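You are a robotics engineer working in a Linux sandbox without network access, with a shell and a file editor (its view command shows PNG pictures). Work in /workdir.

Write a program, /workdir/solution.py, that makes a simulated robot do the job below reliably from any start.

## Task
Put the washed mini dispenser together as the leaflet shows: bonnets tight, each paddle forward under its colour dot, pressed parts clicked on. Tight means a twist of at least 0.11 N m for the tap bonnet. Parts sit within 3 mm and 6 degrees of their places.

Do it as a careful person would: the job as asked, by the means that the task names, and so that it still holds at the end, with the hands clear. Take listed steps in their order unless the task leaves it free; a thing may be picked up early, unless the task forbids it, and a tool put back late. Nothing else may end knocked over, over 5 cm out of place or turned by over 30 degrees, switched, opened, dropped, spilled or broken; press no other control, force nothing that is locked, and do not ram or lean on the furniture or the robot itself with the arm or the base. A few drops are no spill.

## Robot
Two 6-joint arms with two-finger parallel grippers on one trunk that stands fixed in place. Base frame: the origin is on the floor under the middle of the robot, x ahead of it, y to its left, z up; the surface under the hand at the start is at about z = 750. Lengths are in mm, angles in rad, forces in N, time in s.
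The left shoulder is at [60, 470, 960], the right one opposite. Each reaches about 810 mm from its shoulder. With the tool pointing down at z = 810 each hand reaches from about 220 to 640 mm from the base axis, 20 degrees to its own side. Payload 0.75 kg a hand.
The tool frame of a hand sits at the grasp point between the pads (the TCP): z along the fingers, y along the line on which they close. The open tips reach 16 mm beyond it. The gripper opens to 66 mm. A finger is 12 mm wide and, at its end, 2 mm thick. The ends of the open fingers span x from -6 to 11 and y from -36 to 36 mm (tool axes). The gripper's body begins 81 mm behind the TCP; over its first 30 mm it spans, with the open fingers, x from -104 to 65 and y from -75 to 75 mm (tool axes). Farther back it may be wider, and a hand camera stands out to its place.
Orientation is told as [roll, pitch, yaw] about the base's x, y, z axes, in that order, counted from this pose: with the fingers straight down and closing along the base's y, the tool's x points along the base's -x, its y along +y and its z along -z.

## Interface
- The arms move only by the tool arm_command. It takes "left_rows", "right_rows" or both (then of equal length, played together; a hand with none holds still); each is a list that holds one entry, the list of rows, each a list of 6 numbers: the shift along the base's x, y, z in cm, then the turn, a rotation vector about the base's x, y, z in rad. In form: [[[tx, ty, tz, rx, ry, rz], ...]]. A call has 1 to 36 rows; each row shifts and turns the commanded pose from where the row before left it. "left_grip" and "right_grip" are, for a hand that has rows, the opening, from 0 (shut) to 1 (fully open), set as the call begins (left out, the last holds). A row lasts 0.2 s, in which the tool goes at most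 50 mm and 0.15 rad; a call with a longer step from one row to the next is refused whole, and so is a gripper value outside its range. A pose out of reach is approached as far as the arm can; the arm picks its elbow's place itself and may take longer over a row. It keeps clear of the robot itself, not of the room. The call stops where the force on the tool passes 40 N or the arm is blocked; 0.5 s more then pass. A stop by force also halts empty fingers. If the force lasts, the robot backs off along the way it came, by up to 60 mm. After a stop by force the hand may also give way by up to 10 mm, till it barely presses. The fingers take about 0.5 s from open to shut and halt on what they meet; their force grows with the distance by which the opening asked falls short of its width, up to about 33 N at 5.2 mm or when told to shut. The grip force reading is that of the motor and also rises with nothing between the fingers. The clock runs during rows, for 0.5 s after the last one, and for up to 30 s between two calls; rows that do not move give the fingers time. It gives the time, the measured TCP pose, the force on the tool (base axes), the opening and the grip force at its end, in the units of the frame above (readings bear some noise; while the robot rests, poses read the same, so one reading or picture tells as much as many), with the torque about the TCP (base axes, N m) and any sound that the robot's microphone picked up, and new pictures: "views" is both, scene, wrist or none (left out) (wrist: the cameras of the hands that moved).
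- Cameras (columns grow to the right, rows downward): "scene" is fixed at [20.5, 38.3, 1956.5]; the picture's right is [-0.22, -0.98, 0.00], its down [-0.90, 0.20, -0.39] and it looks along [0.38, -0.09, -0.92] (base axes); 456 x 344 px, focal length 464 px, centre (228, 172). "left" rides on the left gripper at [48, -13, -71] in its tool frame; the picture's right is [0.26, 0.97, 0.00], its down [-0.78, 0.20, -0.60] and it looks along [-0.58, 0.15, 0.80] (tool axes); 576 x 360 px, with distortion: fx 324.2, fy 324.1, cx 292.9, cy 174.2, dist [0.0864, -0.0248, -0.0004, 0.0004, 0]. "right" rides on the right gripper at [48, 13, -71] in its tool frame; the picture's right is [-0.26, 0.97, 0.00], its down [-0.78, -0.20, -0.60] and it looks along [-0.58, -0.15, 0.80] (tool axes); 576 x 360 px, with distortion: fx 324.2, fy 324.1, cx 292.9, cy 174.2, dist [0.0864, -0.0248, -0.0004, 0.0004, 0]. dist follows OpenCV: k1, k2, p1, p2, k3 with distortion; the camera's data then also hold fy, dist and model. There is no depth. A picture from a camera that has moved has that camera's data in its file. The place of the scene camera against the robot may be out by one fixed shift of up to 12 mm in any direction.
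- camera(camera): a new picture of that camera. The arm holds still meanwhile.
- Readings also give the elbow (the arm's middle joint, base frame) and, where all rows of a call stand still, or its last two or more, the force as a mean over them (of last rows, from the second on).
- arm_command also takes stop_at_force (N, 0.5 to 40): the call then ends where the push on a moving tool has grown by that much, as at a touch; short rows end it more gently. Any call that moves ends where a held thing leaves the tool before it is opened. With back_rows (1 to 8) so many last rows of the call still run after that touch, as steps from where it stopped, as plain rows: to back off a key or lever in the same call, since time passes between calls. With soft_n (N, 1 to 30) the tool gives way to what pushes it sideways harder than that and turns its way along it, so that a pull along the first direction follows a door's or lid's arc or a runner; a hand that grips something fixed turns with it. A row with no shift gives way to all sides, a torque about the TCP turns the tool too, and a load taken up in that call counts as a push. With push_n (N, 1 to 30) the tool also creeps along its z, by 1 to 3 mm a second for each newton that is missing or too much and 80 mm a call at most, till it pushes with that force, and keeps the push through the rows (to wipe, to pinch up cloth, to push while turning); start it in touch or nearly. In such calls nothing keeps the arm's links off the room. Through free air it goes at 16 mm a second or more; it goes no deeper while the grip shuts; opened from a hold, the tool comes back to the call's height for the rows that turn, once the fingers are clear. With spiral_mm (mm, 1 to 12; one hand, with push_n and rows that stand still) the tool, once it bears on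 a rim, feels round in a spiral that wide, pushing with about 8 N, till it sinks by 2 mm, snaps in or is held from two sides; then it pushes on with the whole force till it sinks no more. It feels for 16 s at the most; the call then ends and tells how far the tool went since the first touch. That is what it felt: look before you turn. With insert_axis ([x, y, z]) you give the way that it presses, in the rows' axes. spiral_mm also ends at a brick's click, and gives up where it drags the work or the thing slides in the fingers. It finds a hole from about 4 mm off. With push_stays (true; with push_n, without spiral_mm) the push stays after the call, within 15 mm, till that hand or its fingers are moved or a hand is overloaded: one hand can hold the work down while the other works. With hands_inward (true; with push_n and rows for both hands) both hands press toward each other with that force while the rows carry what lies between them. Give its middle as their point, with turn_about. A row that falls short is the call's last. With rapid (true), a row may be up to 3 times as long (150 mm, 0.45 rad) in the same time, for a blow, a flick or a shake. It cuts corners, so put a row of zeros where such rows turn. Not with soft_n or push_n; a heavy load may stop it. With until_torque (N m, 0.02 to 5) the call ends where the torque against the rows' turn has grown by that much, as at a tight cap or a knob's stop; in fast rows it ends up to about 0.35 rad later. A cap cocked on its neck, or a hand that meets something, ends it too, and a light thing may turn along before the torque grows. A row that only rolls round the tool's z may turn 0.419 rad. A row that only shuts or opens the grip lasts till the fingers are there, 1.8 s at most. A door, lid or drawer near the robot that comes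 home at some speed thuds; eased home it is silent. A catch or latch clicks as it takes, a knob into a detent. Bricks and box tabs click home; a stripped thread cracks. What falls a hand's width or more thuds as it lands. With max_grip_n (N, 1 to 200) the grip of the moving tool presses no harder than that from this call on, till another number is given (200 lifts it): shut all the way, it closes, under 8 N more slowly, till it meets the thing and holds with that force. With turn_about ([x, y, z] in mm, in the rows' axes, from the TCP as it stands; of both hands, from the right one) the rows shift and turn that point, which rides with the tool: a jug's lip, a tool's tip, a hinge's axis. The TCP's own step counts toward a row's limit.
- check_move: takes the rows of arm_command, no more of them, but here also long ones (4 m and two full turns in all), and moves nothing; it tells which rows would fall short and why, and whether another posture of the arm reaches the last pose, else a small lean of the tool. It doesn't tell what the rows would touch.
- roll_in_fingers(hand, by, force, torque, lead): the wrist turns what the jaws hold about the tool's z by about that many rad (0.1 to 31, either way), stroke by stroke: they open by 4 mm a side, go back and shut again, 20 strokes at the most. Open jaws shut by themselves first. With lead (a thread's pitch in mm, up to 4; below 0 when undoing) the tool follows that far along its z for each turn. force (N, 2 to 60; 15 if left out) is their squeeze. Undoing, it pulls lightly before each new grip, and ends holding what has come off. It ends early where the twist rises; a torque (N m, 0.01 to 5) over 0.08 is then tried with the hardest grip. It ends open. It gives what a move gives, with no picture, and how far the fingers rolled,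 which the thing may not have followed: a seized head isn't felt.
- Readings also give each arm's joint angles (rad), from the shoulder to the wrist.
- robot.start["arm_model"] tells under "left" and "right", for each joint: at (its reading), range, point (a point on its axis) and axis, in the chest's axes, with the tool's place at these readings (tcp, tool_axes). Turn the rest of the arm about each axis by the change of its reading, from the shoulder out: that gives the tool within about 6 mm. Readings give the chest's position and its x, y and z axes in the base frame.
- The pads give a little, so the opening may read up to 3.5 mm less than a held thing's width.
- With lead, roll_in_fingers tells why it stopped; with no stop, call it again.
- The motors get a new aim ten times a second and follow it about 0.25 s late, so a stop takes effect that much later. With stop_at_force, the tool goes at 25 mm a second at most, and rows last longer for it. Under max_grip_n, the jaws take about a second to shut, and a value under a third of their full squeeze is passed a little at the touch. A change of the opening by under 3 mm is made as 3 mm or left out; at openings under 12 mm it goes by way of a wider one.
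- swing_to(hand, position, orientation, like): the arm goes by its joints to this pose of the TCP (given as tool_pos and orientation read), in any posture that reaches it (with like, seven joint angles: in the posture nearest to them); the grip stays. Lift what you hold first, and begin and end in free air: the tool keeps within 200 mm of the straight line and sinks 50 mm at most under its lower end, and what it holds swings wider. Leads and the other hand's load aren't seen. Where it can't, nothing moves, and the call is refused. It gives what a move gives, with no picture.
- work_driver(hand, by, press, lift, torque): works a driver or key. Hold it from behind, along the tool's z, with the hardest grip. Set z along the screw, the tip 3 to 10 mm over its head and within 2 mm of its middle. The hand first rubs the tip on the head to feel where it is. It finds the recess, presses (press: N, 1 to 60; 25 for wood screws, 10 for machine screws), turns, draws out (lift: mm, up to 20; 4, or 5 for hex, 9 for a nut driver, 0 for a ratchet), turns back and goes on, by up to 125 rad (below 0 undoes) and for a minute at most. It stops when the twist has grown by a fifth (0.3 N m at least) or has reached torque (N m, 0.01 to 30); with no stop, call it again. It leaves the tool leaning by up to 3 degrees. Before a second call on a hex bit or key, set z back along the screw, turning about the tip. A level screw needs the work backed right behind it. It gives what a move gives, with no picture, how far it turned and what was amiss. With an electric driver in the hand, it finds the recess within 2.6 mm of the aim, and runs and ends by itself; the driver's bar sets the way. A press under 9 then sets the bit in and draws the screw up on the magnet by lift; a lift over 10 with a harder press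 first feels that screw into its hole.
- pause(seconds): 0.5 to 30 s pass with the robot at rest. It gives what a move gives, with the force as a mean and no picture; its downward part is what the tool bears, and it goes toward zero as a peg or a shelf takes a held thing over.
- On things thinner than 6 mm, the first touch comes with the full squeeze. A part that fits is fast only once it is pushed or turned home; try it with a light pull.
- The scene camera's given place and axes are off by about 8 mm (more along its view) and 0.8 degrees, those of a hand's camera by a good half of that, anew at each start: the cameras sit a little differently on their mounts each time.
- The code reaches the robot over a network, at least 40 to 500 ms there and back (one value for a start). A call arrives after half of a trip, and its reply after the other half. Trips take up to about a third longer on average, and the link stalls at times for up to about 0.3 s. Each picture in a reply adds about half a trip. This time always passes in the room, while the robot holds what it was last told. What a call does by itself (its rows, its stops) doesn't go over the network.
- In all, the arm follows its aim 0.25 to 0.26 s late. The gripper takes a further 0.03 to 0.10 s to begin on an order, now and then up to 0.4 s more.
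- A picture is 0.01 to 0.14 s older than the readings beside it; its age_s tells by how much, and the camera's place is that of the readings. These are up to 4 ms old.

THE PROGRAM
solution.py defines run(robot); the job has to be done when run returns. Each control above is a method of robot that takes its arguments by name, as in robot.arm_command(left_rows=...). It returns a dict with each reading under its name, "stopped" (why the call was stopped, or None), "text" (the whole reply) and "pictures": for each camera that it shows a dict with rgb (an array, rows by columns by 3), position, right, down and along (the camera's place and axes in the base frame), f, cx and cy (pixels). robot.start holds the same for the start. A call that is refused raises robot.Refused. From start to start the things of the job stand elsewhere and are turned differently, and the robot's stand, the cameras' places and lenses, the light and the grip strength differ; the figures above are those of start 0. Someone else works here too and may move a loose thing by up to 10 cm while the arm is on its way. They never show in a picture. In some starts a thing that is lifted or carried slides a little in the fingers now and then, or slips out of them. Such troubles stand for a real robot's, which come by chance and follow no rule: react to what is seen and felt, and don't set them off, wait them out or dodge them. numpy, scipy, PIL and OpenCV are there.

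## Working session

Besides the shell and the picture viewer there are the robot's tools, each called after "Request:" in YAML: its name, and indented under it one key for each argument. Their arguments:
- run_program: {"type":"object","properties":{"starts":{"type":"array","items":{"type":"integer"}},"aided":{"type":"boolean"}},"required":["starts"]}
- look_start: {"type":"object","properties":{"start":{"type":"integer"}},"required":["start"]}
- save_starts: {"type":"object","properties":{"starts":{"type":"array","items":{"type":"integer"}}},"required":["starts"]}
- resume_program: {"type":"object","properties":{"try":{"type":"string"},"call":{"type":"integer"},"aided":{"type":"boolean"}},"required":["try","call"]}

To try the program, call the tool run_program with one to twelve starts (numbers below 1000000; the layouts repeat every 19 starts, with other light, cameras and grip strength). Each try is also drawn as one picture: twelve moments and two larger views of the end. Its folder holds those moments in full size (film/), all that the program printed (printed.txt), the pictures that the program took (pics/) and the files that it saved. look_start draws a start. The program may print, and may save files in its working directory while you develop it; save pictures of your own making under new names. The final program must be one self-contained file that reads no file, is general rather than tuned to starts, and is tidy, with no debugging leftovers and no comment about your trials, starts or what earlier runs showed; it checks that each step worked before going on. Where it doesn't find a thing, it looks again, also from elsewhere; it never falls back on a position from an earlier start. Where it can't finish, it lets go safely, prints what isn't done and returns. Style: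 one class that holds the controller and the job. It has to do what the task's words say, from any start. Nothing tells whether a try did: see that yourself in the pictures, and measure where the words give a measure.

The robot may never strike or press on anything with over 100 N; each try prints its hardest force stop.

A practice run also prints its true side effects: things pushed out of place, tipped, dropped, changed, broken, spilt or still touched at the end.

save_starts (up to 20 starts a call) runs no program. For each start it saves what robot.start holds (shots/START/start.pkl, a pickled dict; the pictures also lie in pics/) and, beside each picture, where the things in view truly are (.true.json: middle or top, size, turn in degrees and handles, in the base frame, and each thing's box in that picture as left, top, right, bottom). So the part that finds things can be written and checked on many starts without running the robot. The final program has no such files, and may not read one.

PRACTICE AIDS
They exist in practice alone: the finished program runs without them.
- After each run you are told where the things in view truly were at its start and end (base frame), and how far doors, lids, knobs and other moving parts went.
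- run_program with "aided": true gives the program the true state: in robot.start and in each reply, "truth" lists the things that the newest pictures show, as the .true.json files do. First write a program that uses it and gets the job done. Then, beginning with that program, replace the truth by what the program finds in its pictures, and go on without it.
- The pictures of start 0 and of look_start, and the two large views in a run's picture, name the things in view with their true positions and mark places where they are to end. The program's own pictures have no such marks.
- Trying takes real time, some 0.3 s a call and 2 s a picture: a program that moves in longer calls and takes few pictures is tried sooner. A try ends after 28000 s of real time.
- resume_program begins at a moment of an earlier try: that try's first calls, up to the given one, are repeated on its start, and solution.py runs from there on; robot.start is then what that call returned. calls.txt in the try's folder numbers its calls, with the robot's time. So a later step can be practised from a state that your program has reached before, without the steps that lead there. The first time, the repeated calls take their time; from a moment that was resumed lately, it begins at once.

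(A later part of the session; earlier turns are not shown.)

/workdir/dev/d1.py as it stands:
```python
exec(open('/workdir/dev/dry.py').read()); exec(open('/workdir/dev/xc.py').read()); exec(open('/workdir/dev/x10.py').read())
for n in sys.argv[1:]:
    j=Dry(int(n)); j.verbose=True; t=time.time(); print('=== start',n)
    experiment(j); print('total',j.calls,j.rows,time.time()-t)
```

```bash
cd /workdir; for r in 032_start101 032_start107 031_start3 030_start3; do echo $r; grep -h "stroke\|bonnet \[" runs/$r/dev.txt | sed 's/  */ /g; s/\[ /[/g; s/ \]/]/g; s/ [0-9]*s\]/]/; s/ z \[[0-9., ]*\]//g; s/tilt/t/g; s/\.0\([],] \?\)/\1/g; s/lag.*Tz/Tz/' | cut -c1-170 | grep -v "^.[0-9]*. misfit\|strokes"; done | head -130
```

```text
032_start101
[493] bonnet [-1.08 -0.92 6.89 0.48 0.56 -0.07]
[497] stroke 0 6.0 twist -0.05 off [-0.11 -1.19 16.4] <[484, -1, 929] yaw 32.0 t 0> <[571, -54, 870] yaw -93.0 t 0> F [-7.3 -10.2 -1.7] w 42.9 q3 1.18 Tz 0.0 
[499] stroke 1 6.0 twist -0.08 off [1.12 0.51 23.54] <[484, -1, 929] yaw -24.0 t 0> <[571, -54, 870] yaw -93.0 t 0> F [-6.3 -11.9 -0.1] w 32.2 q3 0.90 Tz 0.13 
[501] stroke 2 5.7 twist -0.06 off [0.44 -0.09 23.85] <[484, -1, 928] yaw -79.0 t 0> <[571, -54, 870] yaw -93.0 t 0> F [-7.5 -12.1 2.6] w 32.0 q3 0.91 Tz 0.1 
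[503] stroke 3 5.4 twist -0.08 off [0.67 -0.03 23.07] <[484, -1, 928] yaw -133.0 t 0> <[571, -54, 870] yaw -93.0 t 0> F [-7.3 -12.9 1.4] w 31.5 q3 0.91 Tz 0.08 
[505] bonnet [-0.54 -0.79 5.8 -0.07 0.34 -0.]
[506] stroke 4 5.1 twist -0.03 off [-0.09 0.4 23.13] <[484, -1, 928] yaw 171.0 t 0> <[571, -54, 870] yaw -94.0 t 0> F [-7.8 -11.3 0.7] w 31.2 q3 0.91 Tz 0.12 
[508] stroke 5 4.8 twist -0.01 off [-0.61 0.44 21.64] <[484, -1, 927] yaw 113.0 t 0> <[571, -54, 870] yaw -94.0 t 0> F [-7. -11.8 2.] w 31.5 q3 0.92 Tz 0.14 
[510] stroke 6 4.4 twist -0.04 off [0.16 1. 21.95] <[484, -1, 927] yaw 53.0 t 0> <[571, -54, 870] yaw -94.0 t 0> F [-7. -11.2 1.4] w 31.7 q3 0.90 Tz 0.11 
[512] stroke 7 4.1 twist -0.06 off [0.3 0.73 21.76] <[484, -1, 927] yaw -5.0 t 0> <[571, -54, 870] yaw -94.0 t 0> F [-7.3 -12.3 1.1] w 31.7 q3 0.90 Tz 0.1 
[514] bonnet [-0.2 -0.34 4.19 -0.07 0.24 -0.]
[515] stroke 8 3.8 twist 0.03 off [1.28 -0.03 22.11] <[484, -1, 926] yaw -62.0 t 0> <[571, -54, 870] yaw -94.0 t 0> F [-8.7 -12.3 2.4] w 32.0 q3 0.90 Tz 0.16 
[517] stroke 9 3.5 twist -0.03 off [0.52 0.09 21.37] <[484, -1, 926] yaw -119.0 t 0> <[571, -54, 870] yaw -94.0 t 0> F [-8.3 -13.2 1.4] w 32.2 q3 0.91 Tz 0.13 
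[519] stroke 10 3.2 twist -0.00 off [1.68 0.33 21.43] <[484, -1, 926] yaw -176.0 t 0> <[571, -54, 870] yaw -93.0 t 0> F [-5.6 -9.6 2.] w 32.2 q3 0.92 Tz 0.13 
[521] stroke 11 2.9 twist 0.10 off [1.31 0.13 20.99] <[484, -1, 926] yaw 128.0 t 0> <[571, -54, 870] yaw -94.0 t 0> F [-6.6 -10.1 1.2] w 32.0 q3 0.92 Tz 0.1 
[523] bonnet [-0.55 -0.82 3.18 0.03 0.46 -0.01]
[524] stroke 12 2.6 twist -0.01 off [-0.16 0.65 21.28] <[484, -1, 925] yaw 104.0 t 0> <[571, -54, 870] yaw -94.0 t 0> F [-5. -7. 5.] w 32.0 q3 1.19 Tz -0.03 
[526] stroke 13 2.4 twist 0.09 off [0.62 0.44 18.54] <[484, -1, 925] yaw 48.0 t 0> <[571, -54, 870] yaw -94.0 t 0> F [-4.1 -7.1 3.] w 31.2 q3 0.92 Tz 0.13 
[528] stroke 14 2.1 twist -0.01 off [0.49 0.39 20.03] <[484, -1, 925] yaw -9.0 t 0> <[571, -54, 870] yaw -94.0 t 0> F [-7.7 -11.6 1.6] w 31.5 q3 0.92 Tz 0.12 
[530] stroke 15 1.8 twist -0.05 off [-0. 0.15 19.33] <[484, 0, 924] yaw -66.0 t 0> <[571, -54, 870] yaw -94.0 t 0> F [-8.9 -13.3 1.8] w 31.7 q3 0.92 Tz 0.1 
[532] bonnet [-0.49 -0.78 2.05 -0.01 0.44 -0.]
[533] stroke 16 1.5 twist -0.09 off [0.35 -0.05 18.77] <[484, 0, 924] yaw -123.0 t 0> <[571, -54, 870] yaw -94.0 t 0> F [-5.5 -10. 0.2] w 32.0 q3 0.93 Tz 0.11 
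[535] stroke 17 1.2 twist 0.04 off [0.07 -0.11 19.14] <[484, 0, 924] yaw -180.0 t 0> <[571, -54, 870] yaw -94.0 t 0> F [-2.3 -3. 5.] w 32.0 q3 0.93 Tz 0.03 
[537] stroke 18 0.9 twist -0.13 off [0.77 -0.06 18.38] <[484, 0, 924] yaw 123.0 t 0> <[571, -54, 870] yaw -94.0 t 0> F [-1.9 -2.2 2.4] w 32.2 q3 0.93 Tz 0.05 
[539] stroke 19 0.6 twist -0.05 off [0.35 -0.04 18.75] <[484, 0, 923] yaw 67.0 t 0> <[571, -54, 870] yaw -94.0 t 0> F [-6.8 -10. 2.7] w 32.2 q3 0.93 Tz 0.1 
[541] bonnet [-0.2 -0.33 0.52 -0.08 0.26 -0.]
[542] stroke 20 0.3 twist 0.28 off [0.01 0.05 17.33] <[484, 0, 923] yaw 31.0 t 0> <[571, -54, 870] yaw -94.0 t 0> F [-6.3 -11.7 2.6] w 32.0 q3 0.93 Tz 0.49 
[544] bonnet [-0.18 -0.34 0.34 -0.06 0.23 -0.]
[545] stroke 21 -0.0 twist 0.35 off [0.11 -0.79 16.1] <[484, 0, 923] yaw 31.0 t 0> <[571, -54, 870] yaw -94.0 t 0> F [-7.1 -9.5 1.4] w 32.0 q3 1.19 Tz 0.4 
[547] bonnet [-0.32 -0.54 0.43 -0.07 0.31 0.]
[572] bonnet [-0.13 -0.09 6.25 -0.08 0.15 -0.1]
[574] stroke 0 6.0 twist -0.01 off [-1.52 -1.34 17.1] <[478, -96, 929] yaw -146.0 t 0> <[571, -54, 870] yaw -94.0 t 0> F [-5.6 -4.8 -3.1] w 42.9 q3 0.69 Tz -0.01 
[576] stroke 1 6.0 twist 0.07 off [0.46 -0.33 25.68] <[478, -97, 929] yaw 134.0 t 0> <[571, -54, 870] yaw -93.0 t 0> F [14.9 13.2 6.] w 32.2 q3 0.72 Tz 0.07 
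[578] stroke 2 5.6 twist 0.00 off [0.67 -1.7 25.39] <[478, -97, 928] yaw 55.0 t 0> <[571, -55, 870] yaw -93.0 t 0> F [-1.4 -1. -5.3] w 32.0 q3 0.72 Tz 0.0 
[580] stroke 3 5.1 twist 0.05 off [0.03 -1.73 21.66] <[478, -98, 928] yaw -26.0 t 0> <[571, -55, 870] yaw -93.0 t 0> F [17.3 14.8 4.1] w 31.5 q3 0.74 Tz 0.05 
[582] bonnet [-0.05 -0.01 4.8 0.06 0.11 -0.]
[583] stroke 4 4.7 twist 0.06 off [0.22 -1.02 24.46] <[478, -99, 927] yaw -105.0 t 0> <[570, -55, 870] yaw -93.0 t 0> F [7.2 7.3 -1.5] w 32.2 q3 0.75 Tz 0.06 
[585] stroke 5 4.2 twist 0.01 off [-0.22 -0.86 23.79] <[478, -99, 927] yaw 176.0 t 0> <[570, -55, 870] yaw -93.0 t 0> F [-4.4 -2.2 -8.4] w 31.7 q3 0.74 Tz 0.01 
[587] stroke 6 3.8 twist 0.08 off [1.15 -1.66 24.39] <[478, -100, 926] yaw 94.0 t 0> <[570, -56, 870] yaw -93.0 t 0> F [12.4 11.8 6.6] w 31.5 q3 0.74 Tz 0.08 
[589] stroke 7 3.3 twist 0.04 off [1.74 -3.22 22.6] <[478, -100, 926] yaw 14.0 t 0> <[570, -56, 870] yaw -92.0 t 0> F [13.2 13.7 5.2] w 32.2 q3 0.76 Tz 0.04 
[591] bonnet [0.07 0.03 2.9 0.07 0.04 0.]
[592] stroke 8 2.9 twist -0.02 off [0.79 -1.69 22.52] <[478, -101, 925] yaw -64.0 t 0> <[570, -57, 870] yaw -92.0 t 0> F [-4.9 -3.3 -9.] w 32.0 q3 0.76 Tz -0.02 
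[594] stroke 9 2.4 twist 0.05 off [0.92 -2.17 22.53] <[478, -102, 925] yaw -146.0 t 0> <[570, -57, 870] yaw -92.0 t 0> F [4.6 5. -0.2] w 31.5 q3 0.76 Tz 0.05 
[596] stroke 10 2.0 twist 0.06 off [1.12 -2.73 20.64] <[478, -103, 925] yaw 134.0 t 0> <[570, -57, 870] yaw -92.0 t 0> F [1.8 1.9 -4.1] w 32.0 q3 0.77 Tz 0.06 
[598] stroke 11 1.6 twist 0.04 off [1.81 -4.19 20.43] <[478, -103, 924] yaw 55.0 t 0> <[570, -58, 870] yaw -92.0 t 0> F [-1.7 -0.7 -4.5] w 32.0 q3 0.77 Tz 0.04 
[600] bonnet [0.04 0.04 1.11 0.11 0.05 -0.]
[601] stroke 12 1.1 twist 0.02 off [1.45 -2.89 21.8] <[478, -105, 924] yaw -25.0 t 0> <[569, -59, 870] yaw -91.0 t 0> F [-1.4 -0.2 -5.3] w 31.5 q3 0.79 Tz 0.02 
[603] stroke 13 0.7 twist 0.06 off [0.56 -3.72 20.92] <[478, -106, 923] yaw -106.0 t 0> <[569, -59, 870] yaw -91.0 t 0> F [12.9 10.9 4.5] w 32.2 q3 0.80 Tz 0.06 
[605] stroke 14 0.2 twist 0.47 off [1.86 -5.31 17.7] <[478, -107, 923] yaw -143.0 t 0> <[569, -60, 870] yaw -91.0 t 0> F [6.1 4.1 -1.2] w 31.5 q3 0.81 Tz 0.47 
[607] bonnet [0.11 -0.05 0.07 0.05 -0.05 -0.]
[608] stroke 15 -0.2 twist 0.55 off [-1.89 -1.78 18.] <[478, -107, 923] yaw -143.0 t 0> <[569, -60, 870] yaw -90.0 t 0> F [8.6 9.4 10.3] w 31.7 q3 0.81 Tz 0.55 
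[610] bonnet [0.05 -0.04 0.08 0.03 0.02 0.]
032_start107
[402] bonnet [-0.11 0.18 6.66 0.17 0.06 -0.12]
[405] stroke 0 6.0 twist 0.03 off [-1.97 1.04 17.19] <[442, 32, 929] yaw 180.0 t 0> <[532, -18, 870] yaw -91.0 t 0> F [8.6 -12.3 0.] w 42.9 q3 0.94 Tz 0.06 
[407] stroke 1 6.0 twist 0.05 off [-0.87 1.18 20.21] <[442, 31, 929] yaw 107.0 t 0> <[532, -18, 870] yaw -91.0 t 0> F [-6.3 7.4 4.1] w 31.6 q3 0.99 Tz 0.05 
[409] stroke 2 5.6 twist 0.04 off [-0.56 1.99 20.96] <[442, 31, 928] yaw 36.0 t 0> <[532, -18, 870] yaw -91.0 t 0> F [-5.4 5.1 5.2] w 31.6 q3 0.99 Tz 0.07 
[411] stroke 3 5.2 twist -0.02 off [-0.17 1.89 20.19] <[442, 31, 928] yaw -36.0 t 0> <[532, -18, 870] yaw -91.0 t 0> F [-8.6 10. 0.2] w 32.0 q3 1.00 Tz 0.04 
[413] bonnet [-1.03 -0.5 6. 0.45 0.19 -0.]
[414] stroke 4 4.8 twist -0.04 off [-0.73 0.77 17.79] <[442, 31, 927] yaw -109.0 t 0> <[532, -18, 870] yaw -91.0 t 0> F [-11.2 11.1 -0.3] w 31.2 q3 1.00 Tz 0.06 
[416] stroke 5 4.4 twist 0.04 off [-1.55 0.61 20.47] <[441, 32, 927] yaw 178.0 t 0> <[531, -17, 870] yaw -91.0 t 0> F [-9.3 9. 1.4] w 32.0 q3 1.01 Tz 0.06 
[418] stroke 6 4.0 twist 0.04 off [-0.73 2.18 18.63] <[441, 33, 927] yaw 102.0 t 0> <[531, -17, 870] yaw -91.0 t 0> F [-9.3 11.6 1.8] w 31.2 q3 1.00 Tz 0.04 
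[420] stroke 7 3.6 twist 0.02 off [-0.95 1.93 17.18] <[441, 33, 926] yaw 30.0 t 0> <[531, -17, 870] yaw -91.0 t 0> F [-9.5 10.1 2.1] w 32.0 q3 1.01 Tz 0.05 
[422] bonnet [-0.19 -0.13 3.93 0.25 -0.01 -0.]
[423] stroke 8 3.2 twist 0.03 off [-0.01 0.9 17.33] <[441, 33, 926] yaw -43.0 t 0> <[531, -17, 870] yaw -91.0 t 0> F [-8.9 9.2 -0.3] w 31.6 q3 1.01 Tz 0.08 
[425] stroke 9 2.8 twist -0.01 off [-0.35 2.39 17.28] <[441, 33, 925] yaw -115.0 t 0> <[531, -17, 870] yaw -91.0 t 0> F [-6.2 7.1 4.1] w 31.6 q3 1.02 Tz 0.03 
[427] stroke 10 2.4 twist 0.00 off [-1.11 3.21 16.69] <[441, 33, 925] yaw 172.0 t 0> <[531, -17, 870] yaw -91.0 t 0> F [-9. 11.8 2.9] w 32.0 q3 1.03 Tz 0.0 
[429] stroke 11 2.0 twist -0.04 off [-1.01 3.11 16.7] <[441, 34, 925] yaw 100.0 t 0> <[530, -16, 870] yaw -91.0 t 0> F [-6.6 7.5 4.1] w 31.2 q3 1.03 Tz 0.01 
[431] bonnet [-0.18 -0.08 2.24 0.19 0.08 -0.]
[432] stroke 12 1.6 twist 0.02 off [-1.11 2.12 15.43] <[441, 34, 924] yaw 27.0 t 0> <[530, -16, 870] yaw -91.0 t 0> F [-11.7 11.9 1.5] w 32.0 q3 1.03 Tz 0.06 
[434] stroke 13 1.2 twist 0.09 off [-1.04 2.65 15.82] <[441, 34, 924] yaw -47.0 t 0> <[530, -16, 870] yaw -91.0 t 0> F [-2.6 4.2 7.] w 31.2 q3 1.04 Tz 0.02 
[436] stroke 14 0.8 twist -0.01 off [-1.22 2.86 14.35] <[441, 34, 923] yaw -118.0 t 0> <[530, -16, 870] yaw -91.0 t 0> F [-10.2 12. 0.2] w 31.6 q3 1.04 Tz 0.04 
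[438] stroke 15 0.4 twist 0.24 off [-0.69 2.28 14.25] <[441, 34, 923] yaw 171.0 t 0> <[530, -16, 870] yaw -91.0 t 0> F [-10.6 11.4 2.2] w 32.0 q3 1.04 Tz 0.26 
[440] bonnet [-0.2 -0.06 0.63 0.05 -0.01 -0.]
[441] stroke 16 -0.0 twist 0.35 off [-6.35 1.13 13.11] <[441, 34, 923] yaw 164.0 t 0> <[530, -16, 870] yaw -91.0 t 0> F [4.3 -9.7 4.9] w 31.2 q3 0.98 Tz 0.47 
[443] bonnet [-0.22 -0.09 0.65 0.2 -0.05 0.]
[475] bonnet [-0.2 -0. 6.46 0.15 0.13 -0.17]
[479] stroke 0 6.0 twist -0.00 off [-0.36 -0.66 21.96] <[439, -62, 929] yaw -109.0 t 0> <[530, -16, 870] yaw -91.0 t 0> F [-1.2 -0.8 -3.8] w 43.3 q3 0.60 Tz 0.0 
[481] stroke 1 6.0 twist 0.02 off [-1. -0.14 20.81] <[438, -62, 929] yaw 172.0 t 0> <[530, -16, 870] yaw -91.0 t 0> F [15.7 17.8 3.3] w 32.0 q3 0.64 Tz 0.02 
[483] stroke 2 5.6 twist 0.04 off [0.09 -0.61 21.83] <[438, -62, 928] yaw 93.0 t 0> <[530, -16, 870] yaw -91.0 t 0> F [10.5 12.1 0.4] w 31.6 q3 0.62 Tz 0.04 
[485] stroke 3 5.1 twist 0.06 off [-0.42 -1.8 17.94] <[438, -64, 928] yaw 13.0 t 0> <[529, -17, 870] yaw -91.0 t 0> F [-3.4 -5.4 -14.7] w 32.0 q3 0.65 Tz 0.06 
[487] bonnet [-0.02 0.11 4.81 0.29 0.12 -0.]
[488] stroke 4 4.7 twist 0.06 off [-0.59 -0.97 16.95] <[438, -65, 927] yaw -66.0 t 0> <[529, -18, 870] yaw -91.0 t 0> F [-3.1 -3.5 -12.3] w 32.0 q3 0.67 Tz 0.06 
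[490] stroke 5 4.2 twist 0.01 off [-0.34 -1.34 22.04] <[438, -65, 927] yaw -145.0 t 0> <[529, -18, 870] yaw -90.0 t 0> F [10.9 12.2 1.1] w 31.6 q3 0.67 Tz 0.01 
[492] stroke 6 3.8 twist 0.04 off [0.9 -3.39 24.23] <[438, -66, 926] yaw 135.0 t 0> <[529, -18, 870] yaw -90.0 t 0> F [12.5 13.8 5.7] w 32.4 q3 0.67 Tz 0.04 
[494] stroke 7 3.3 twist 0.03 off [-0.56 -2.58 17.05] <[438, -66, 926] yaw 56.0 t 0> <[528, -18, 870] yaw -90.0 t 0> F [13.1 15.2 -0.1] w 31.6 q3 0.68 Tz 0.03 
[496] bonnet [-0.18 -0.07 3.08 0.03 0.03 -0.]
[497] stroke 8 2.9 twist 0.06 off [1.1 -3.36 21.58] <[438, -68, 926] yaw -24.0 t 0> <[528, -20, 870] yaw -90.0 t 0> F [-4.5 -4.3 -8.2] w 31.6 q3 0.70 Tz 0.06 
[499] stroke 9 2.4 twist 0.08 off [0.8 -3.67 21.1] <[437, -68, 925] yaw -103.0 t 0> <[528, -20, 870] yaw -90.0 t 0> F [-5.4 -4. -8.9] w 32.0 q3 0.69 Tz 0.08 
[501] stroke 10 2.0 twist 0.03 off [2.11 -4.52 25.38] <[437, -69, 925] yaw 178.0 t 0> <[527, -20, 870] yaw -89.0 t 0> F [11.2 11. 6.7] w 32.0 q3 0.70 Tz 0.03 
[503] stroke 11 1.6 twist 0.06 off [0.72 -3.45 17.17] <[437, -68, 924] yaw 97.0 t 0> <[527, -19, 870] yaw -90.0 t 0> F [5.3 5.6 -1.7] w 31.2 q3 0.70 Tz 0.06 
[505] bonnet [0.01 0.03 1.18 0.27 0.09 -0.]
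[506] stroke 12 1.1 twist -0.00 off [0.98 -3.65 20.99] <[436, -71, 924] yaw 16.0 t 0> <[526, -21, 870] yaw -89.0 t 0> F [6.9 8.3 0.6] w 32.4 q3 0.73 Tz 0.0 
[508] stroke 13 0.7 twist 0.03 off [0.36 -3.3 18.21] <[436, -71, 923] yaw -63.0 t 0> <[526, -21, 870] yaw -89.0 t 0> F [-0.5 -0.2 -3.9] w 32.0 q3 0.73 Tz 0.03 
[510] stroke 14 0.2 twist 0.31 off [2.43 -5.15 19.1] <[436, -70, 923] yaw -121.0 t 0> <[526, -21, 870] yaw -89.0 t 0> F [-6.5 -7.8 -8.4] w 31.6 q3 0.73 Tz 0.31 
[512] bonnet [0.08 -0.04 -0.13 0.33 0.01 -0.]
[513] stroke 15 -0.2 twist 0.05 off [1.01 -1.31 20.] <[436, -71, 923] yaw -120.0 t 0> <[526, -21, 870] yaw -89.0 t 0> F [7.6 10.2 6.1] w 31.6 q3 0.73 Tz 0.05 
[515] bonnet [-0.03 -0. 0.06 0.22 -0.07 0.]
[516] stroke 16 -0.4 twist 0.19 off [0.03 -1.14 19.46] <[436, -72, 923] yaw -120.0 t 0> <[526, -22, 870] yaw -89.0 t 0> F [3.4 7.1 -5.5] w 32.0 q3 0.77 Tz 0.19 
[518] bonnet [-0.01 -0.02 -0.01 0.26 -0.09 0.]
[519] stroke 17 -0.8 twist 0.08 off [0.74 -0.94 21.07] <[437, -73, 923] yaw -120.0 t 0> <[526, -22, 870] yaw -88.0 t 0> F [8.4 13. 8.2] w 31.6 q3 0.74 Tz 0.08 
[521] stroke 18 -0.9 twist 0.13 off [2.19 -3.47 21.26] <[437, -73, 923] yaw -120.0 t 0> <[526, -22, 870] yaw -88.0 t 0> F [-5.4 -5.3 -13.5] w 32.0 q3 0.78 Tz 0.13 
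[523] stroke 19 -1.4 twist 0.70 off [6.36 -7.85 19.71] <[437, -74, 923] yaw -119.0 t 0> <[526, -23, 870] yaw -88.0 t 0> F [-0.3 -1.8 -7.3] w 31.2 q3 0.79 Tz 0.7 
[525] bonnet [-0.03 -0.03 0.07 0.26 0.04 -0.]
[526] stroke 20 -1.8 twist 0.09 off [1.2 -1.11 19.92] <[437, -75, 923] yaw -119.0 t 0> <[526, -23, 870] yaw -88.0 t 0> F [-2.5 -0.3 0.5] w 31.6 q3 0.75 Tz 0.09 
[528] stroke 21 -2.0 twist 0.20 off [1.73 -3.68 19.71] <[438, -76, 923] yaw -119.0 t 0> <[526, -24, 870] yaw -87.0 t 0> F [7.4 10.4 -0.8] w 32.0 q3 0.79 Tz 0.2 
[530] bonnet [0.02 -0.09 -0.02 0.15 -0.15 -0.]
[531] stroke 22 -2.4 twist 0.12 off [0.82 -1.52 19.91] <[438, -77, 923] yaw -119.0 t 0> <[526, -25, 870] yaw -87.0 t 0> F [-1.2 2.9 1.2] w 31.6 q3 0.76 Tz 0.12 
[533] stroke 23 -2.5 twist 0.51 off [7.05 -8.24 21.52] <[439, -78, 923] yaw -118.0 t 0> <[526, -25, 870] yaw -87.0 t 0> F [5.5 3.6 -5.2] w 31.2 q3 0.80 Tz 0.51 
[535] bonnet [-0.04 -0.06 -0.03 0.28 -0.13 0.]
[536] stroke 24 -3.0 twist 0.11 off [-0.16 -1.01 21.34] <[439, -79, 923] yaw -118.0 t 0> <[526, -26, 870] yaw -86.0 t 0> F [-11.4 -7.4 0.5] w 31.6 q3 0.77 Tz 0.11 
[538] stroke 25 -3.1 twist 0.19 off [3.67 -4.96 22.17] <[440, -80, 923] yaw -118.0 t 0> <[527, -26, 870] yaw -86.0 t 0> F [6.7 7.4 -0.8] w 32.0 q3 0.81 Tz 0.19 
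[544] bonnet [-0.28 -0.01 0.47 -0.02 -0. 0.]
[548] stroke 0 0.4 twist 0.08 off [2.07 -5.01 29.8] <[440, -80, 923] yaw -118.0 t 0> <[527, -26, 870] yaw -86.0 t 0> F [-5.6 -5.6 3.6] w 42.5 q3 0.78 Tz 0.08 
[550] stroke 1 0.4 twist 0.04 off [1.69 -0.83 30.12] <[440, -81, 923] yaw -118.0 t 0> <[526, -26, 870] yaw -86.0 t 0> F [9.9 12.4 10.5] w 3.1 q3 0.80 Tz 0.04 
031_start3
[430] bonnet [-0.18 -0.01 6.43 0.35 -0.17 0.06]
[432] stroke 0 6.0 [-0.13, -0.34, 0.03] <[379, 52, 929] yaw 96.0 t 0> <[466, -3, 870] yaw -94.0 t 0> <[670, -625, 930] yaw 180.0 t 90> F [-9.6 12.8 -8.7] w 31.3 q3 0.97 T
[434] stroke 1 5.6 [-0.15, -0.24, 0.07] <[379, 52, 928] yaw 16.0 t 0> <[466, -3, 870] yaw -94.0 t 0> <[670, -625, 930] yaw 180.0 t 90> F [-4. 5.8 0.] w 32.1 q3 0.97 Tz 0.
[436] stroke 2 5.1 [0.21, 0.23, 0.04] <[379, 51, 928] yaw -62.0 t 0> <[466, -3, 870] yaw -94.0 t 0> <[670, -625, 930] yaw 180.0 t 90> F [0.7 0.9 2.6] w 31.6 q3 0.97 Tz 0.
[438] bonnet [-0.05 -0.07 4.94 0.02 0.26 -0.]
[439] stroke 3 4.7 [-0.16, -0.26, 0.09] <[379, 51, 927] yaw -142.0 t 0> <[466, -3, 870] yaw -94.0 t 0> <[670, -625, 930] yaw 180.0 t 90> F [-7. 9. 0.2] w 32.1 q3 0.97 Tz 
[441] stroke 4 4.2 [0.25, 0.27, 0.06] <[379, 51, 927] yaw 139.0 t 0> <[466, -3, 870] yaw -94.0 t 0> <[670, -625, 930] yaw 180.0 t 90> F [2.7 -4.8 6.2] w 32.4 q3 0.97 Tz 0
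[443] stroke 5 3.8 [-0.01, -0.29, 0.03] <[379, 51, 926] yaw 60.0 t 0> <[466, -3, 870] yaw -94.0 t 0> <[670, -625, 930] yaw 180.0 t 90> F [-4.7 7.1 0.2] w 31.3 q3 0.97 Tz 
[445] bonnet [-0.47 -0.8 3.9 0.02 0.44 0.]
[446] stroke 6 3.3 [0.28, 0.2, 0.03] <[379, 51, 926] yaw -21.0 t 0> <[466, -3, 870] yaw -94.0 t 0> <[670, -625, 930] yaw 180.0 t 90> F [0.7 -1.6 1.8] w 32.1 q3 0.97 Tz 0.
[448] stroke 7 2.9 [0.31, 0.17, 0.04] <[379, 51, 925] yaw -100.0 t 0> <[466, -3, 870] yaw -94.0 t 0> <[670, -625, 930] yaw 180.0 t 90> F [-0.1 -0.6 5.2] w 32.4 q3 0.97 Tz
[450] stroke 8 2.4 [0.41, 0.23, 0.04] <[379, 50, 925] yaw 180.0 t 0> <[466, -4, 870] yaw -94.0 t 0> <[670, -625, 930] yaw 180.0 t 90> F [1.3 -2.8 6.8] w 31.3 q3 0.97 Tz 0
[452] bonnet [-0.15 -0.17 1.97 0.06 -0.18 0.]
```

```bash
cd /workdir; grep -h "strokes" runs/032_start10[17]/dev.txt runs/031_start3/dev.txt | cut -c1-330; grep -h strokes tmp/dry/*.txt | cut -c1-200 | head -40; cat dev/dry.py | head -80; cat dev/dall.sh
```

```text
[491 1780s] strokes [('r', 0, 0.0), ('r', 0, -1.0), ('r', 0, -1.8), ('r', 4, 1.8), ('r', 6, 3.5), ('r', 7, 4.3), ('r', 7, 3.9), ('r', 8, 4.6), ('r', 8, 4.2), ('r', 5, 0.0), ('l', 0, -1.0), ('l', 0, -2.0), ('l', 0, -2.8), ('l', 2, -1.4), ('l', 7, 3.6), ('l', 7, 3.3), ('l', 8, 4.0), ('l', 8, 3.6), ('l', 9, 4.3), ('l', 5, -1.0)]
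[570 2446s] strokes [('r', 11, 11.1), ('r', 16, 10.6), ('r', 14, 9.6), ('r', 14, 8.8), ('r', 13, 8.2), ('r', 13, 7.9), ('r', 13, 7.5), ('r', 13, 7.1), ('r', 13, 6.7), ('r', 8, 3.3), ('l', 0, -1.0), ('l', 0, -2.0), ('l', 0, -2.8), ('l', 0, -3.6), ('l', 0, -4.1), ('l', 0, -4.4), ('l', 0, -4.8), ('l', 0, -5.2), ('l', 0, -5.6), ('l'
[399 1571s] strokes [('r', 0, 0.0), ('r', 0, -1.0), ('r', 0, -1.8), ('r', 0, -2.6), ('r', 4, 1.3), ('r', 6, 3.2), ('r', 6, 2.8), ('r', 7, 3.5), ('r', 7, 3.1), ('r', 8, 3.3), ('l', 0, -1.0), ('l', 8, 6.8), ('l', 10, 8.2), ('l', 11, 7.5), ('l', 11, 7.0), ('l', 11, 6.7), ('l', 11, 6.3), ('l', 11, 5.9), ('l', 11, 5.5), ('l', 7, 1.2)
[473 2225s] strokes [('r', 11, 11.1), ('r', 13, 10.3), ('r', 13, 9.5), ('r', 13, 8.7), ('r', 13, 8.2), ('r', 12, 7.8), ('r', 12, 7.4), ('r', 12, 7.0), ('r', 12, 6.6), ('r', 8, 3.3), ('l', 0, -1.0), ('l', 0, -2.0), ('l', 0, -2.8), ('l', 0, -3.6), ('l', 0, -4.1), ('l', 0, -4.4), ('l', 4, -0.4), ('l', 5, 0.3), ('l', 6, 1.0), ('l', 
[542 3047s] strokes [('r', 11, 11.1), ('r', 17, 10.7), ('r', 16, 9.8), ('r', 15, 8.9), ('r', 14, 8.3), ('r', 14, 8.0), ('r', 14, 7.6), ('r', 14, 7.2), ('r', 14, 6.8), ('r', 9, 4.4), ('l', 0, -1.0), ('l', 0, -2.0), ('l', 0, -2.8), ('l', 0, -3.6), ('l', 0, -4.1), ('l', 0, -4.4), ('l', 0, -4.8), ('l', 0, -5.2), ('l', 4, -1.2), ('l'
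[427 98s] strokes [('r', 0, 0.0), ('r', 0, -1.0), ('r', 0, -1.8), ('r', 5, 2.9), ('r', 6, 3.5), ('r', 7, 4.3), ('r', 7, 3.9), ('r', 7, 3.5), ('r', 8, 4.2), ('r', 6, 1.1), ('l', 11, 10.1), ('l', 17, 9.7), ('l', 17, 8.9), ('l', 16, 8.0), ('l', 15, 7.4), ('l', 15, 7.1), ('l', 14, 6.6), ('l', 14, 6.2), ('l', 14, 5.8), ('l', 9, 3.4)]
[473 655s] strokes [('r', 0, 0.0), ('r', 0, -1.0), ('r', 4, 2.6), ('r', 6, 4.0), ('r', 7, 4.6), ('r', 8, 5.4), ('r', 8, 5.0), ('r', 8, 4.6), ('r', 8, 4.2), ('r', 6, 1.1), ('l', 11, 10.1), ('l', 17, 9.7), ('l', 16, 8.8), ('l', 15, 7.9), ('l', 14, 7.3), ('l', 14, 7.0), ('l', 14, 6.6), ('l', 13, 6.1), ('l', 13, 5.7), ('l', 9, 3.4)]
[510 892s] strokes [('r', 13, 11.3), ('r', 17, 10.7), ('r', 17, 9.9), ('r', 17, 9.1), ('r', 16, 8.5), ('r', 16, 8.2), ('r', 15, 7.7), ('r', 15, 7.3), ('r', 15, 6.9), ('r', 6, 1.1), ('l', 0, -1.0), ('l', 0, -2.0), ('l', 0, -2.8), ('l', 0, -3.6), ('l', 3, -0.8), ('l', 4, -0.0), ('l', 5, 0.7), ('l', 6, 1.4), ('l', 6, 1.0), ('l', 7,
    strokes [('r', 11, 11.1), ('r', 15, 10.5), ('r', 14, 9.6), ('r', 13, 8.7), ('r', 13, 8.2), ('r', 13, 7.9), ('r', 13, 7.5), ('r', 12, 7.0), ('r', 12, 6.6), ('r', 8, 3.3), ('l', 0, -1.0), ('l', 0, -
    strokes [('r', 11, 11.1), ('r', 15, 10.5), ('r', 14, 9.6), ('r', 13, 8.7), ('r', 13, 8.2), ('r', 13, 7.9), ('r', 13, 7.5), ('r', 12, 7.0), ('r', 12, 6.6), ('r', 8, 3.3), ('l', 0, -1.0), ('l', 0, -
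    strokes [('r', 11, 11.1), ('r', 15, 10.5), ('r', 14, 9.6), ('r', 13, 8.7), ('r', 13, 8.2), ('r', 13, 7.9), ('r', 13, 7.5), ('r', 12, 7.0), ('r', 12, 6.6), ('r', 8, 3.3), ('l', 0, -1.0), ('l', 0, -
    strokes [('r', 11, 11.1), ('r', 15, 10.5), ('r', 14, 9.6), ('r', 13, 8.7), ('r', 13, 8.2), ('r', 13, 7.9), ('r', 13, 7.5), ('r', 12, 7.0), ('r', 12, 6.6), ('r', 8, 3.3), ('l', 0, -1.0), ('l', 0, -
    strokes [('r', 11, 11.1), ('r', 15, 10.5), ('r', 14, 9.6), ('r', 13, 8.7), ('r', 13, 8.2), ('r', 13, 7.9), ('r', 13, 7.5), ('r', 12, 7.0), ('r', 12, 6.6), ('r', 8, 3.3), ('l', 0, -1.0), ('l', 0, -
    strokes [('r', 11, 11.1), ('r', 15, 10.5), ('r', 14, 9.6), ('r', 13, 8.7), ('r', 13, 8.2), ('r', 13, 7.9), ('r', 13, 7.5), ('r', 12, 7.0), ('r', 12, 6.6), ('r', 8, 3.3), ('l', 0, -1.0), ('l', 0, -
    strokes [('r', 11, 11.1), ('r', 15, 10.5), ('r', 14, 9.6), ('r', 13, 8.7), ('r', 13, 8.2), ('r', 13, 7.9), ('r', 13, 7.5), ('r', 12, 7.0), ('r', 12, 6.6), ('r', 8, 3.3), ('l', 0, -1.0), ('l', 0, -
    strokes [('r', 11, 11.1), ('r', 15, 10.5), ('r', 14, 9.6), ('r', 13, 8.7), ('r', 13, 8.2), ('r', 13, 7.9), ('r', 13, 7.5), ('r', 12, 7.0), ('r', 12, 6.6), ('r', 8, 3.3), ('l', 0, -1.0), ('l', 0, -
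    strokes [('r', 11, 11.1), ('r', 17, 10.7), ('r', 16, 9.8), ('r', 15, 8.9), ('r', 15, 8.4), ('r', 15, 8.1), ('r', 15, 7.7), ('r', 15, 7.3), ('r', 14, 6.8), ('r', 8, 3.3), ('l', 0, -1.0), ('l', 0, -
    strokes [('r', 11, 11.1), ('r', 17, 10.7), ('r', 16, 9.8), ('r', 15, 8.9), ('r', 15, 8.4), ('r', 15, 8.1), ('r', 15, 7.7), ('r', 15, 7.3), ('r', 14, 6.8), ('r', 8, 3.3), ('l', 0, -1.0), ('l', 0, -
    strokes [('r', 11, 11.1), ('r', 17, 10.7), ('r', 16, 9.8), ('r', 15, 8.9), ('r', 15, 8.4), ('r', 15, 8.1), ('r', 15, 7.7), ('r', 15, 7.3), ('r', 14, 6.8), ('r', 8, 3.3), ('l', 0, -1.0), ('l', 0, -
    strokes [('r', 11, 11.1), ('r', 17, 10.7), ('r', 16, 9.8), ('r', 15, 8.9), ('r', 15, 8.4), ('r', 15, 8.1), ('r', 15, 7.7), ('r', 15, 7.3), ('r', 14, 6.8), ('r', 8, 3.3), ('l', 0, -1.0), ('l', 0, -
    strokes [('r', 11, 11.1), ('r', 17, 10.7), ('r', 16, 9.8), ('r', 15, 8.9), ('r', 15, 8.4), ('r', 15, 8.1), ('r', 15, 7.7), ('r', 15, 7.3), ('r', 14, 6.8), ('r', 8, 3.3), ('l', 0, -1.0), ('l', 0, -
    strokes [('r', 11, 11.1), ('r', 17, 10.7), ('r', 16, 9.8), ('r', 15, 8.9), ('r', 15, 8.4), ('r', 15, 8.1), ('r', 15, 7.7), ('r', 15, 7.3), ('r', 14, 6.8), ('r', 8, 3.3), ('l', 0, -1.0), ('l', 0, -
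    strokes [('r', 11, 11.1), ('r', 17, 10.7), ('r', 16, 9.8), ('r', 15, 8.9), ('r', 15, 8.4), ('r', 15, 8.1), ('r', 15, 7.7), ('r', 15, 7.3), ('r', 14, 6.8), ('r', 8, 3.3), ('l', 0, -1.0), ('l', 0, -
    strokes [('r', 11, 11.1), ('r', 17, 10.7), ('r', 16, 9.8), ('r', 15, 8.9), ('r', 15, 8.4), ('r', 15, 8.1), ('r', 15, 7.7), ('r', 15, 7.3), ('r', 14, 6.8), ('r', 8, 3.3), ('l', 0, -1.0), ('l', 0, -
    strokes [('r', 0, 0.0), ('r', 0, -1.0), ('r', 6, 4.8), ('r', 8, 6.2), ('r', 9, 6.8), ('r', 9, 6.5), ('r', 9, 6.1), ('r', 9, 5.7), ('r', 9, 5.3), ('r', 6, 1.1), ('l', 11, 10.1), ('l', 17, 9.7), ('l
    strokes [('r', 0, 0.0), ('r', 0, -1.0), ('r', 6, 4.8), ('r', 8, 6.2), ('r', 9, 6.8), ('r', 9, 6.5), ('r', 9, 6.1), ('r', 9, 5.7), ('r', 9, 5.3), ('r', 6, 1.1), ('l', 11, 10.1), ('l', 17, 9.7), ('l
    strokes [('r', 0, 0.0), ('r', 0, -1.0), ('r', 6, 4.8), ('r', 8, 6.2), ('r', 9, 6.8), ('r', 9, 6.5), ('r', 9, 6.1), ('r', 9, 5.7), ('r', 9, 5.3), ('r', 6, 1.1), ('l', 11, 10.1), ('l', 17, 9.7), ('l
    strokes [('r', 0, 0.0), ('r', 0, -1.0), ('r', 6, 4.8), ('r', 8, 6.2), ('r', 9, 6.8), ('r', 9, 6.5), ('r', 9, 6.1), ('r', 9, 5.7), ('r', 9, 5.3), ('r', 6, 1.1), ('l', 11, 10.1), ('l', 17, 9.7), ('l
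    strokes [('r', 0, 0.0), ('r', 0, -1.0), ('r', 6, 4.8), ('r', 8, 6.2), ('r', 9, 6.8), ('r', 9, 6.5), ('r', 9, 6.1), ('r', 9, 5.7), ('r', 9, 5.3), ('r', 6, 1.1), ('l', 11, 10.1), ('l', 17, 9.7), ('l
    strokes [('r', 0, 0.0), ('r', 0, -1.0), ('r', 6, 4.8), ('r', 8, 6.2), ('r', 9, 6.8), ('r', 9, 6.5), ('r', 9, 6.1), ('r', 9, 5.7), ('r', 9, 5.3), ('r', 6, 1.1), ('l', 11, 10.1), ('l', 17, 9.7), ('l
    strokes [('r', 0, 0.0), ('r', 0, -1.0), ('r', 6, 4.8), ('r', 8, 6.2), ('r', 9, 6.8), ('r', 9, 6.5), ('r', 9, 6.1), ('r', 9, 5.7), ('r', 9, 5.3), ('r', 6, 1.1), ('l', 11, 10.1), ('l', 17, 9.7), ('l
    strokes [('r', 0, 0.0), ('r', 0, -1.0), ('r', 6, 4.8), ('r', 8, 6.2), ('r', 9, 6.8), ('r', 9, 6.5), ('r', 9, 6.1), ('r', 9, 5.7), ('r', 9, 5.3), ('r', 6, 1.1), ('l', 11, 10.1), ('l', 17, 9.7), ('l
    strokes [('r', 11, 11.1), ('r', 17, 10.7), ('r', 17, 9.9), ('r', 16, 9.0), ('r', 15, 8.4), ('r', 14, 8.0), ('r', 14, 7.6), ('r', 14, 7.2), ('r', 13, 6.7), ('r', 9, 4.4), ('l', 0, -1.0), ('l', 0, -
    strokes [('r', 11, 11.1), ('r', 17, 10.7), ('r', 17, 9.9), ('r', 16, 9.0), ('r', 15, 8.4), ('r', 14, 8.0), ('r', 14, 7.6), ('r', 14, 7.2), ('r', 13, 6.7), ('r', 9, 4.4), ('l', 0, -1.0), ('l', 0, -
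    strokes [('r', 11, 11.1), ('r', 17, 10.7), ('r', 17, 9.9), ('r', 16, 9.0), ('r', 15, 8.4), ('r', 14, 8.0), ('r', 14, 7.6), ('r', 14, 7.2), ('r', 13, 6.7), ('r', 9, 4.4), ('l', 0, -1.0), ('l', 0, -
    strokes [('r', 11, 11.1), ('r', 17, 10.7), ('r', 17, 9.9), ('r', 16, 9.0), ('r', 15, 8.4), ('r', 14, 8.0), ('r', 14, 7.6), ('r', 14, 7.2), ('r', 13, 6.7), ('r', 9, 4.4), ('l', 0, -1.0), ('l', 0, -
    strokes [('r', 11, 11.1), ('r', 17, 10.7), ('r', 17, 9.9), ('r', 16, 9.0), ('r', 15, 8.4), ('r', 14, 8.0), ('r', 14, 7.6), ('r', 14, 7.2), ('r', 13, 6.7), ('r', 9, 4.4), ('l', 0, -1.0), ('l', 0, -
    strokes [('r', 11, 11.1), ('r', 17, 10.7), ('r', 17, 9.9), ('r', 16, 9.0), ('r', 15, 8.4), ('r', 14, 8.0), ('r', 14, 7.6), ('r', 14, 7.2), ('r', 13, 6.7), ('r', 9, 4.4), ('l', 0, -1.0), ('l', 0, -
    strokes [('r', 11, 11.1), ('r', 17, 10.7), ('r', 17, 9.9), ('r', 16, 9.0), ('r', 15, 8.4), ('r', 14, 8.0), ('r', 14, 7.6), ('r', 14, 7.2), ('r', 13, 6.7), ('r', 9, 4.4), ('l', 0, -1.0), ('l', 0, -
    strokes [('r', 11, 11.1), ('r', 17, 10.7), ('r', 17, 9.9), ('r', 16, 9.0), ('r', 15, 8.4), ('r', 14, 8.0), ('r', 14, 7.6), ('r', 14, 7.2), ('r', 13, 6.7), ('r', 9, 4.4), ('l', 0, -1.0), ('l', 0, -
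    strokes [('r', 0, 0.0), ('r', 0, -1.0), ('r', 0, -1.8), ('r', 3, 0.7), ('r', 6, 3.5), ('r', 7, 4.3), ('r', 7, 3.9), ('r', 8, 4.6), ('r', 8, 4.2), ('r', 6, 1.1), ('l', 0, -1.0), ('l', 5, 3.5), ('l'
    strokes [('r', 0, 0.0), ('r', 0, -1.0), ('r', 0, -1.8), ('r', 3, 0.7), ('r', 6, 3.5), ('r', 7, 4.3), ('r', 7, 3.9), ('r', 8, 4.6), ('r', 8, 4.2), ('r', 6, 1.1), ('l', 0, -1.0), ('l', 5, 3.5), ('l'
    strokes [('r', 0, 0.0), ('r', 0, -1.0), ('r', 0, -1.8), ('r', 3, 0.7), ('r', 6, 3.5), ('r', 7, 4.3), ('r', 7, 3.9), ('r', 8, 4.6), ('r', 8, 4.2), ('r', 6, 1.1), ('l', 0, -1.0), ('l', 5, 3.5), ('l'
    strokes [('r', 0, 0.0), ('r', 0, -1.0), ('r', 0, -1.8), ('r', 3, 0.7), ('r', 6, 3.5), ('r', 7, 4.3), ('r', 7, 3.9), ('r', 8, 4.6), ('r', 8, 4.2), ('r', 6, 1.1), ('l', 0, -1.0), ('l', 5, 3.5), ('l'
    strokes [('r', 0, 0.0), ('r', 0, -1.0), ('r', 0, -1.8), ('r', 3, 0.7), ('r', 6, 3.5), ('r', 7, 4.3), ('r', 7, 3.9), ('r', 8, 4.6), ('r', 8, 4.2), ('r', 6, 1.1), ('l', 0, -1.0), ('l', 5, 3.5), ('l'
    strokes [('r', 0, 0.0), ('r', 0, -1.0), ('r', 0, -1.8), ('r', 3, 0.7), ('r', 6, 3.5), ('r', 7, 4.3), ('r', 7, 3.9), ('r', 8, 4.6), ('r', 8, 4.2), ('r', 6, 1.1), ('l', 0, -1.0), ('l', 5, 3.5), ('l'
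    strokes [('r', 0, 0.0), ('r', 0, -1.0), ('r', 0, -1.8), ('r', 3, 0.7), ('r', 6, 3.5), ('r', 7, 4.3), ('r', 7, 3.9), ('r', 8, 4.6), ('r', 8, 4.2), ('r', 6, 1.1), ('l', 0, -1.0), ('l', 5, 3.5), ('l'
    strokes [('r', 0, 0.0), ('r', 0, -1.0), ('r', 0, -1.8), ('r', 3, 0.7), ('r', 6, 3.5), ('r', 7, 4.3), ('r', 7, 3.9), ('r', 8, 4.6), ('r', 8, 4.2), ('r', 6, 1.1), ('l', 0, -1.0), ('l', 5, 3.5), ('l'
# kinematic dry run: perfect arm, perfect sight
exec(open('/workdir/dev/load.py').read())
import json
NAMES={'tank baffle':'baffle','bottle collar':'collar','bottle spike':'spike','air filter':'filter','drip pan':'pan','drip grille':'grille','tap plunger':'plunger','tap spring':'spring','tap bonnet':'bonnet','red paddle':'red paddle','blue paddle':'blue paddle'}
NOMINAL=[('pan',(62,-295)),('grille',(-24,-295)),('plunger',(-158,-183)),('plunger',(-96,-183)),('spring',(-158,-233)),('spring',(-96,-233)),('bonnet',(-158,-289)),('bonnet',(-96,-289)),('red paddle',(-106,-347)),('blue paddle',(-106,-407)),('collar',(-100,250)),('baffle',(40,240)),('spike',(-105,385)),('filter',(5,375))]
class Fake:
    Refused=Exception
    def __init__(s,n): s.start=pickle.load(open(f'/workdir/shots/{n}/start.pkl','rb'))
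class Dry(Assembler):
    verbose=False
    def __init__(s,n,shift=(0,0)):
        super().__init__(Fake(n)); s.calls=0; s.rows=0; s.reply=dict(s.reply); s.seen={}
        T=[]
        for f in glob.glob(f'/workdir/shots/{n}/pics/*.true.json'):
            t=json.load(open(f)); t=t if isinstance(t,list) else t['things']
            T+=[u for u in t if not any(u['name']==v['name'] and norm(np.subtract(u['centre'],v['centre']))<5 for v in T)]
        d=[t for t in T if t['name']=='mini dispenser'][0]; sh=np.r_[shift,0]
        s.D=frame(np.r_[d['centre'][:2],TABLE]+sh)@spun((d['yaw']+90)*DEG)
        for p in s.parts:
            c=[t for t in T if NAMES.get(t['name'])==p.name]
            if c:
                t=c[0]; T.remove(t); pose=frame(np.r_[t['centre'][:2],TRAY_FLOOR+p.kind.floor]+sh)@spun((t['yaw']+90)*DEG)
                if 'paddle' in p.name: pose=pose@frame((19.5,0,0))
            else:
                for nm,xy in NOMINAL:
                    pose=frame(s.D[:3,3]+[*xy,4+p.kind.floor])
                    if nm==p.name and all(norm(pose[:2,3]-q[:2,3])>25 for q in s.seen.values()): break
            s.seen[p.number]=pose
    def log(s,*a):
        if s.verbose: print('   ',*a)
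    def state_of(s,*a): pass
    def true(s,*a): return ''
    def checkpoint(s,*a): pass
    def take_view(s,arm): return Record(arm=arm,tint=np.zeros((2,2,2)),smooth=np.arange(12.).reshape(2,2,3))
    def snap(s,arm,grip=None):
        if grip is not None: arm.width=grip
        s.calls+=1; return s.take_view(arm)
    def observe(s,view,thing,*a,**k): return True
    def track(s,*a,**k): return True
    def review(s,view,things): return []
    def shown(s,*a): return 0
    def spot_dispenser(s,view): s.put(s.dispenser,s.D,np.ones(6)); return True
    def search(s,view,part): s.put(part,s.seen[part.number],np.ones(6)); return True
    def adapt(s,*a): pass
    def send(s,arm,steps,grip=None,**o):
        s.calls+=1; s.rows+=len(steps); a=np.array(steps); assert norm(a[:,:3],axis=1).max()<50 and norm(a[:,3:],axis=1).max()<.15
        if getattr(s,'part',None): s.reply[arm.name+'_torque']=[0,0,.4*(s.misfit(*s.part)[2]<0.01 and grip==0)]
        if grip is not None:
            near=[p for p in s.parts if p.anchor is not None and norm(carried(s.where(p),[p.kind.hold,p.kind.hold*[-1,-1,1]])-carried(s.where(arm),PINCH),axis=1).min()<9]
            arm.width=max(grip,max(p.kind.width for p in near)-1 if near else 0)
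        return True
    def follow(s,arm,path,force=None,**o):
        r=super().follow(arm,path,force,**o); arm.joints=np.array(path[-1]); return r
    def screw(s,part,seat):
        s.reply['stopped']=None; s.reply['right_torque']=s.reply['left_torque']=[0,0,0]; s.part=(part,seat); super().screw(part,seat); s.part=None
    def release(s,arm,part,base=None):
        r=super().release(arm,part,base)
        if part.name in('baffle','spring') and base is not None: part.anchor[2,3]-=8
        return r
    def steer(s,arm,point,place,force=None,**o):
        for _ in range(3):
            q=arm.joints.copy(); q[FINE]+=np.linalg.solve(s.leverage(arm,q,point)[:,FINE],place-carried(s.where(arm),point)); arm.joints=q
        s.calls+=1; s.rows+=6
        if force is not None and force[2]<-15: s.fast=True
        return True
#!/bin/bash
# dry runs of these layouts, two at a time
cd /workdir; echo "$@" | tr ' ' '\n' | xargs -P2 -I{} sh -c 'timeout 500 python3 dev/d1.py {} > tmp/dry/{}.txt 2>&1'
for n in "$@"; do echo $n $(grep -m1 "FAILED\|FINISHED\|Error" tmp/dry/$n.txt) $(tail -1 tmp/dry/$n.txt | cut -c1-15) $(grep " spot " tmp/dry/$n.txt | grep -v grille | cut -c10- | tr -d ' ' ) G $(grep "plan right grille" tmp/dry/$n.txt | tail -1 | cut -c23-50); done
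```

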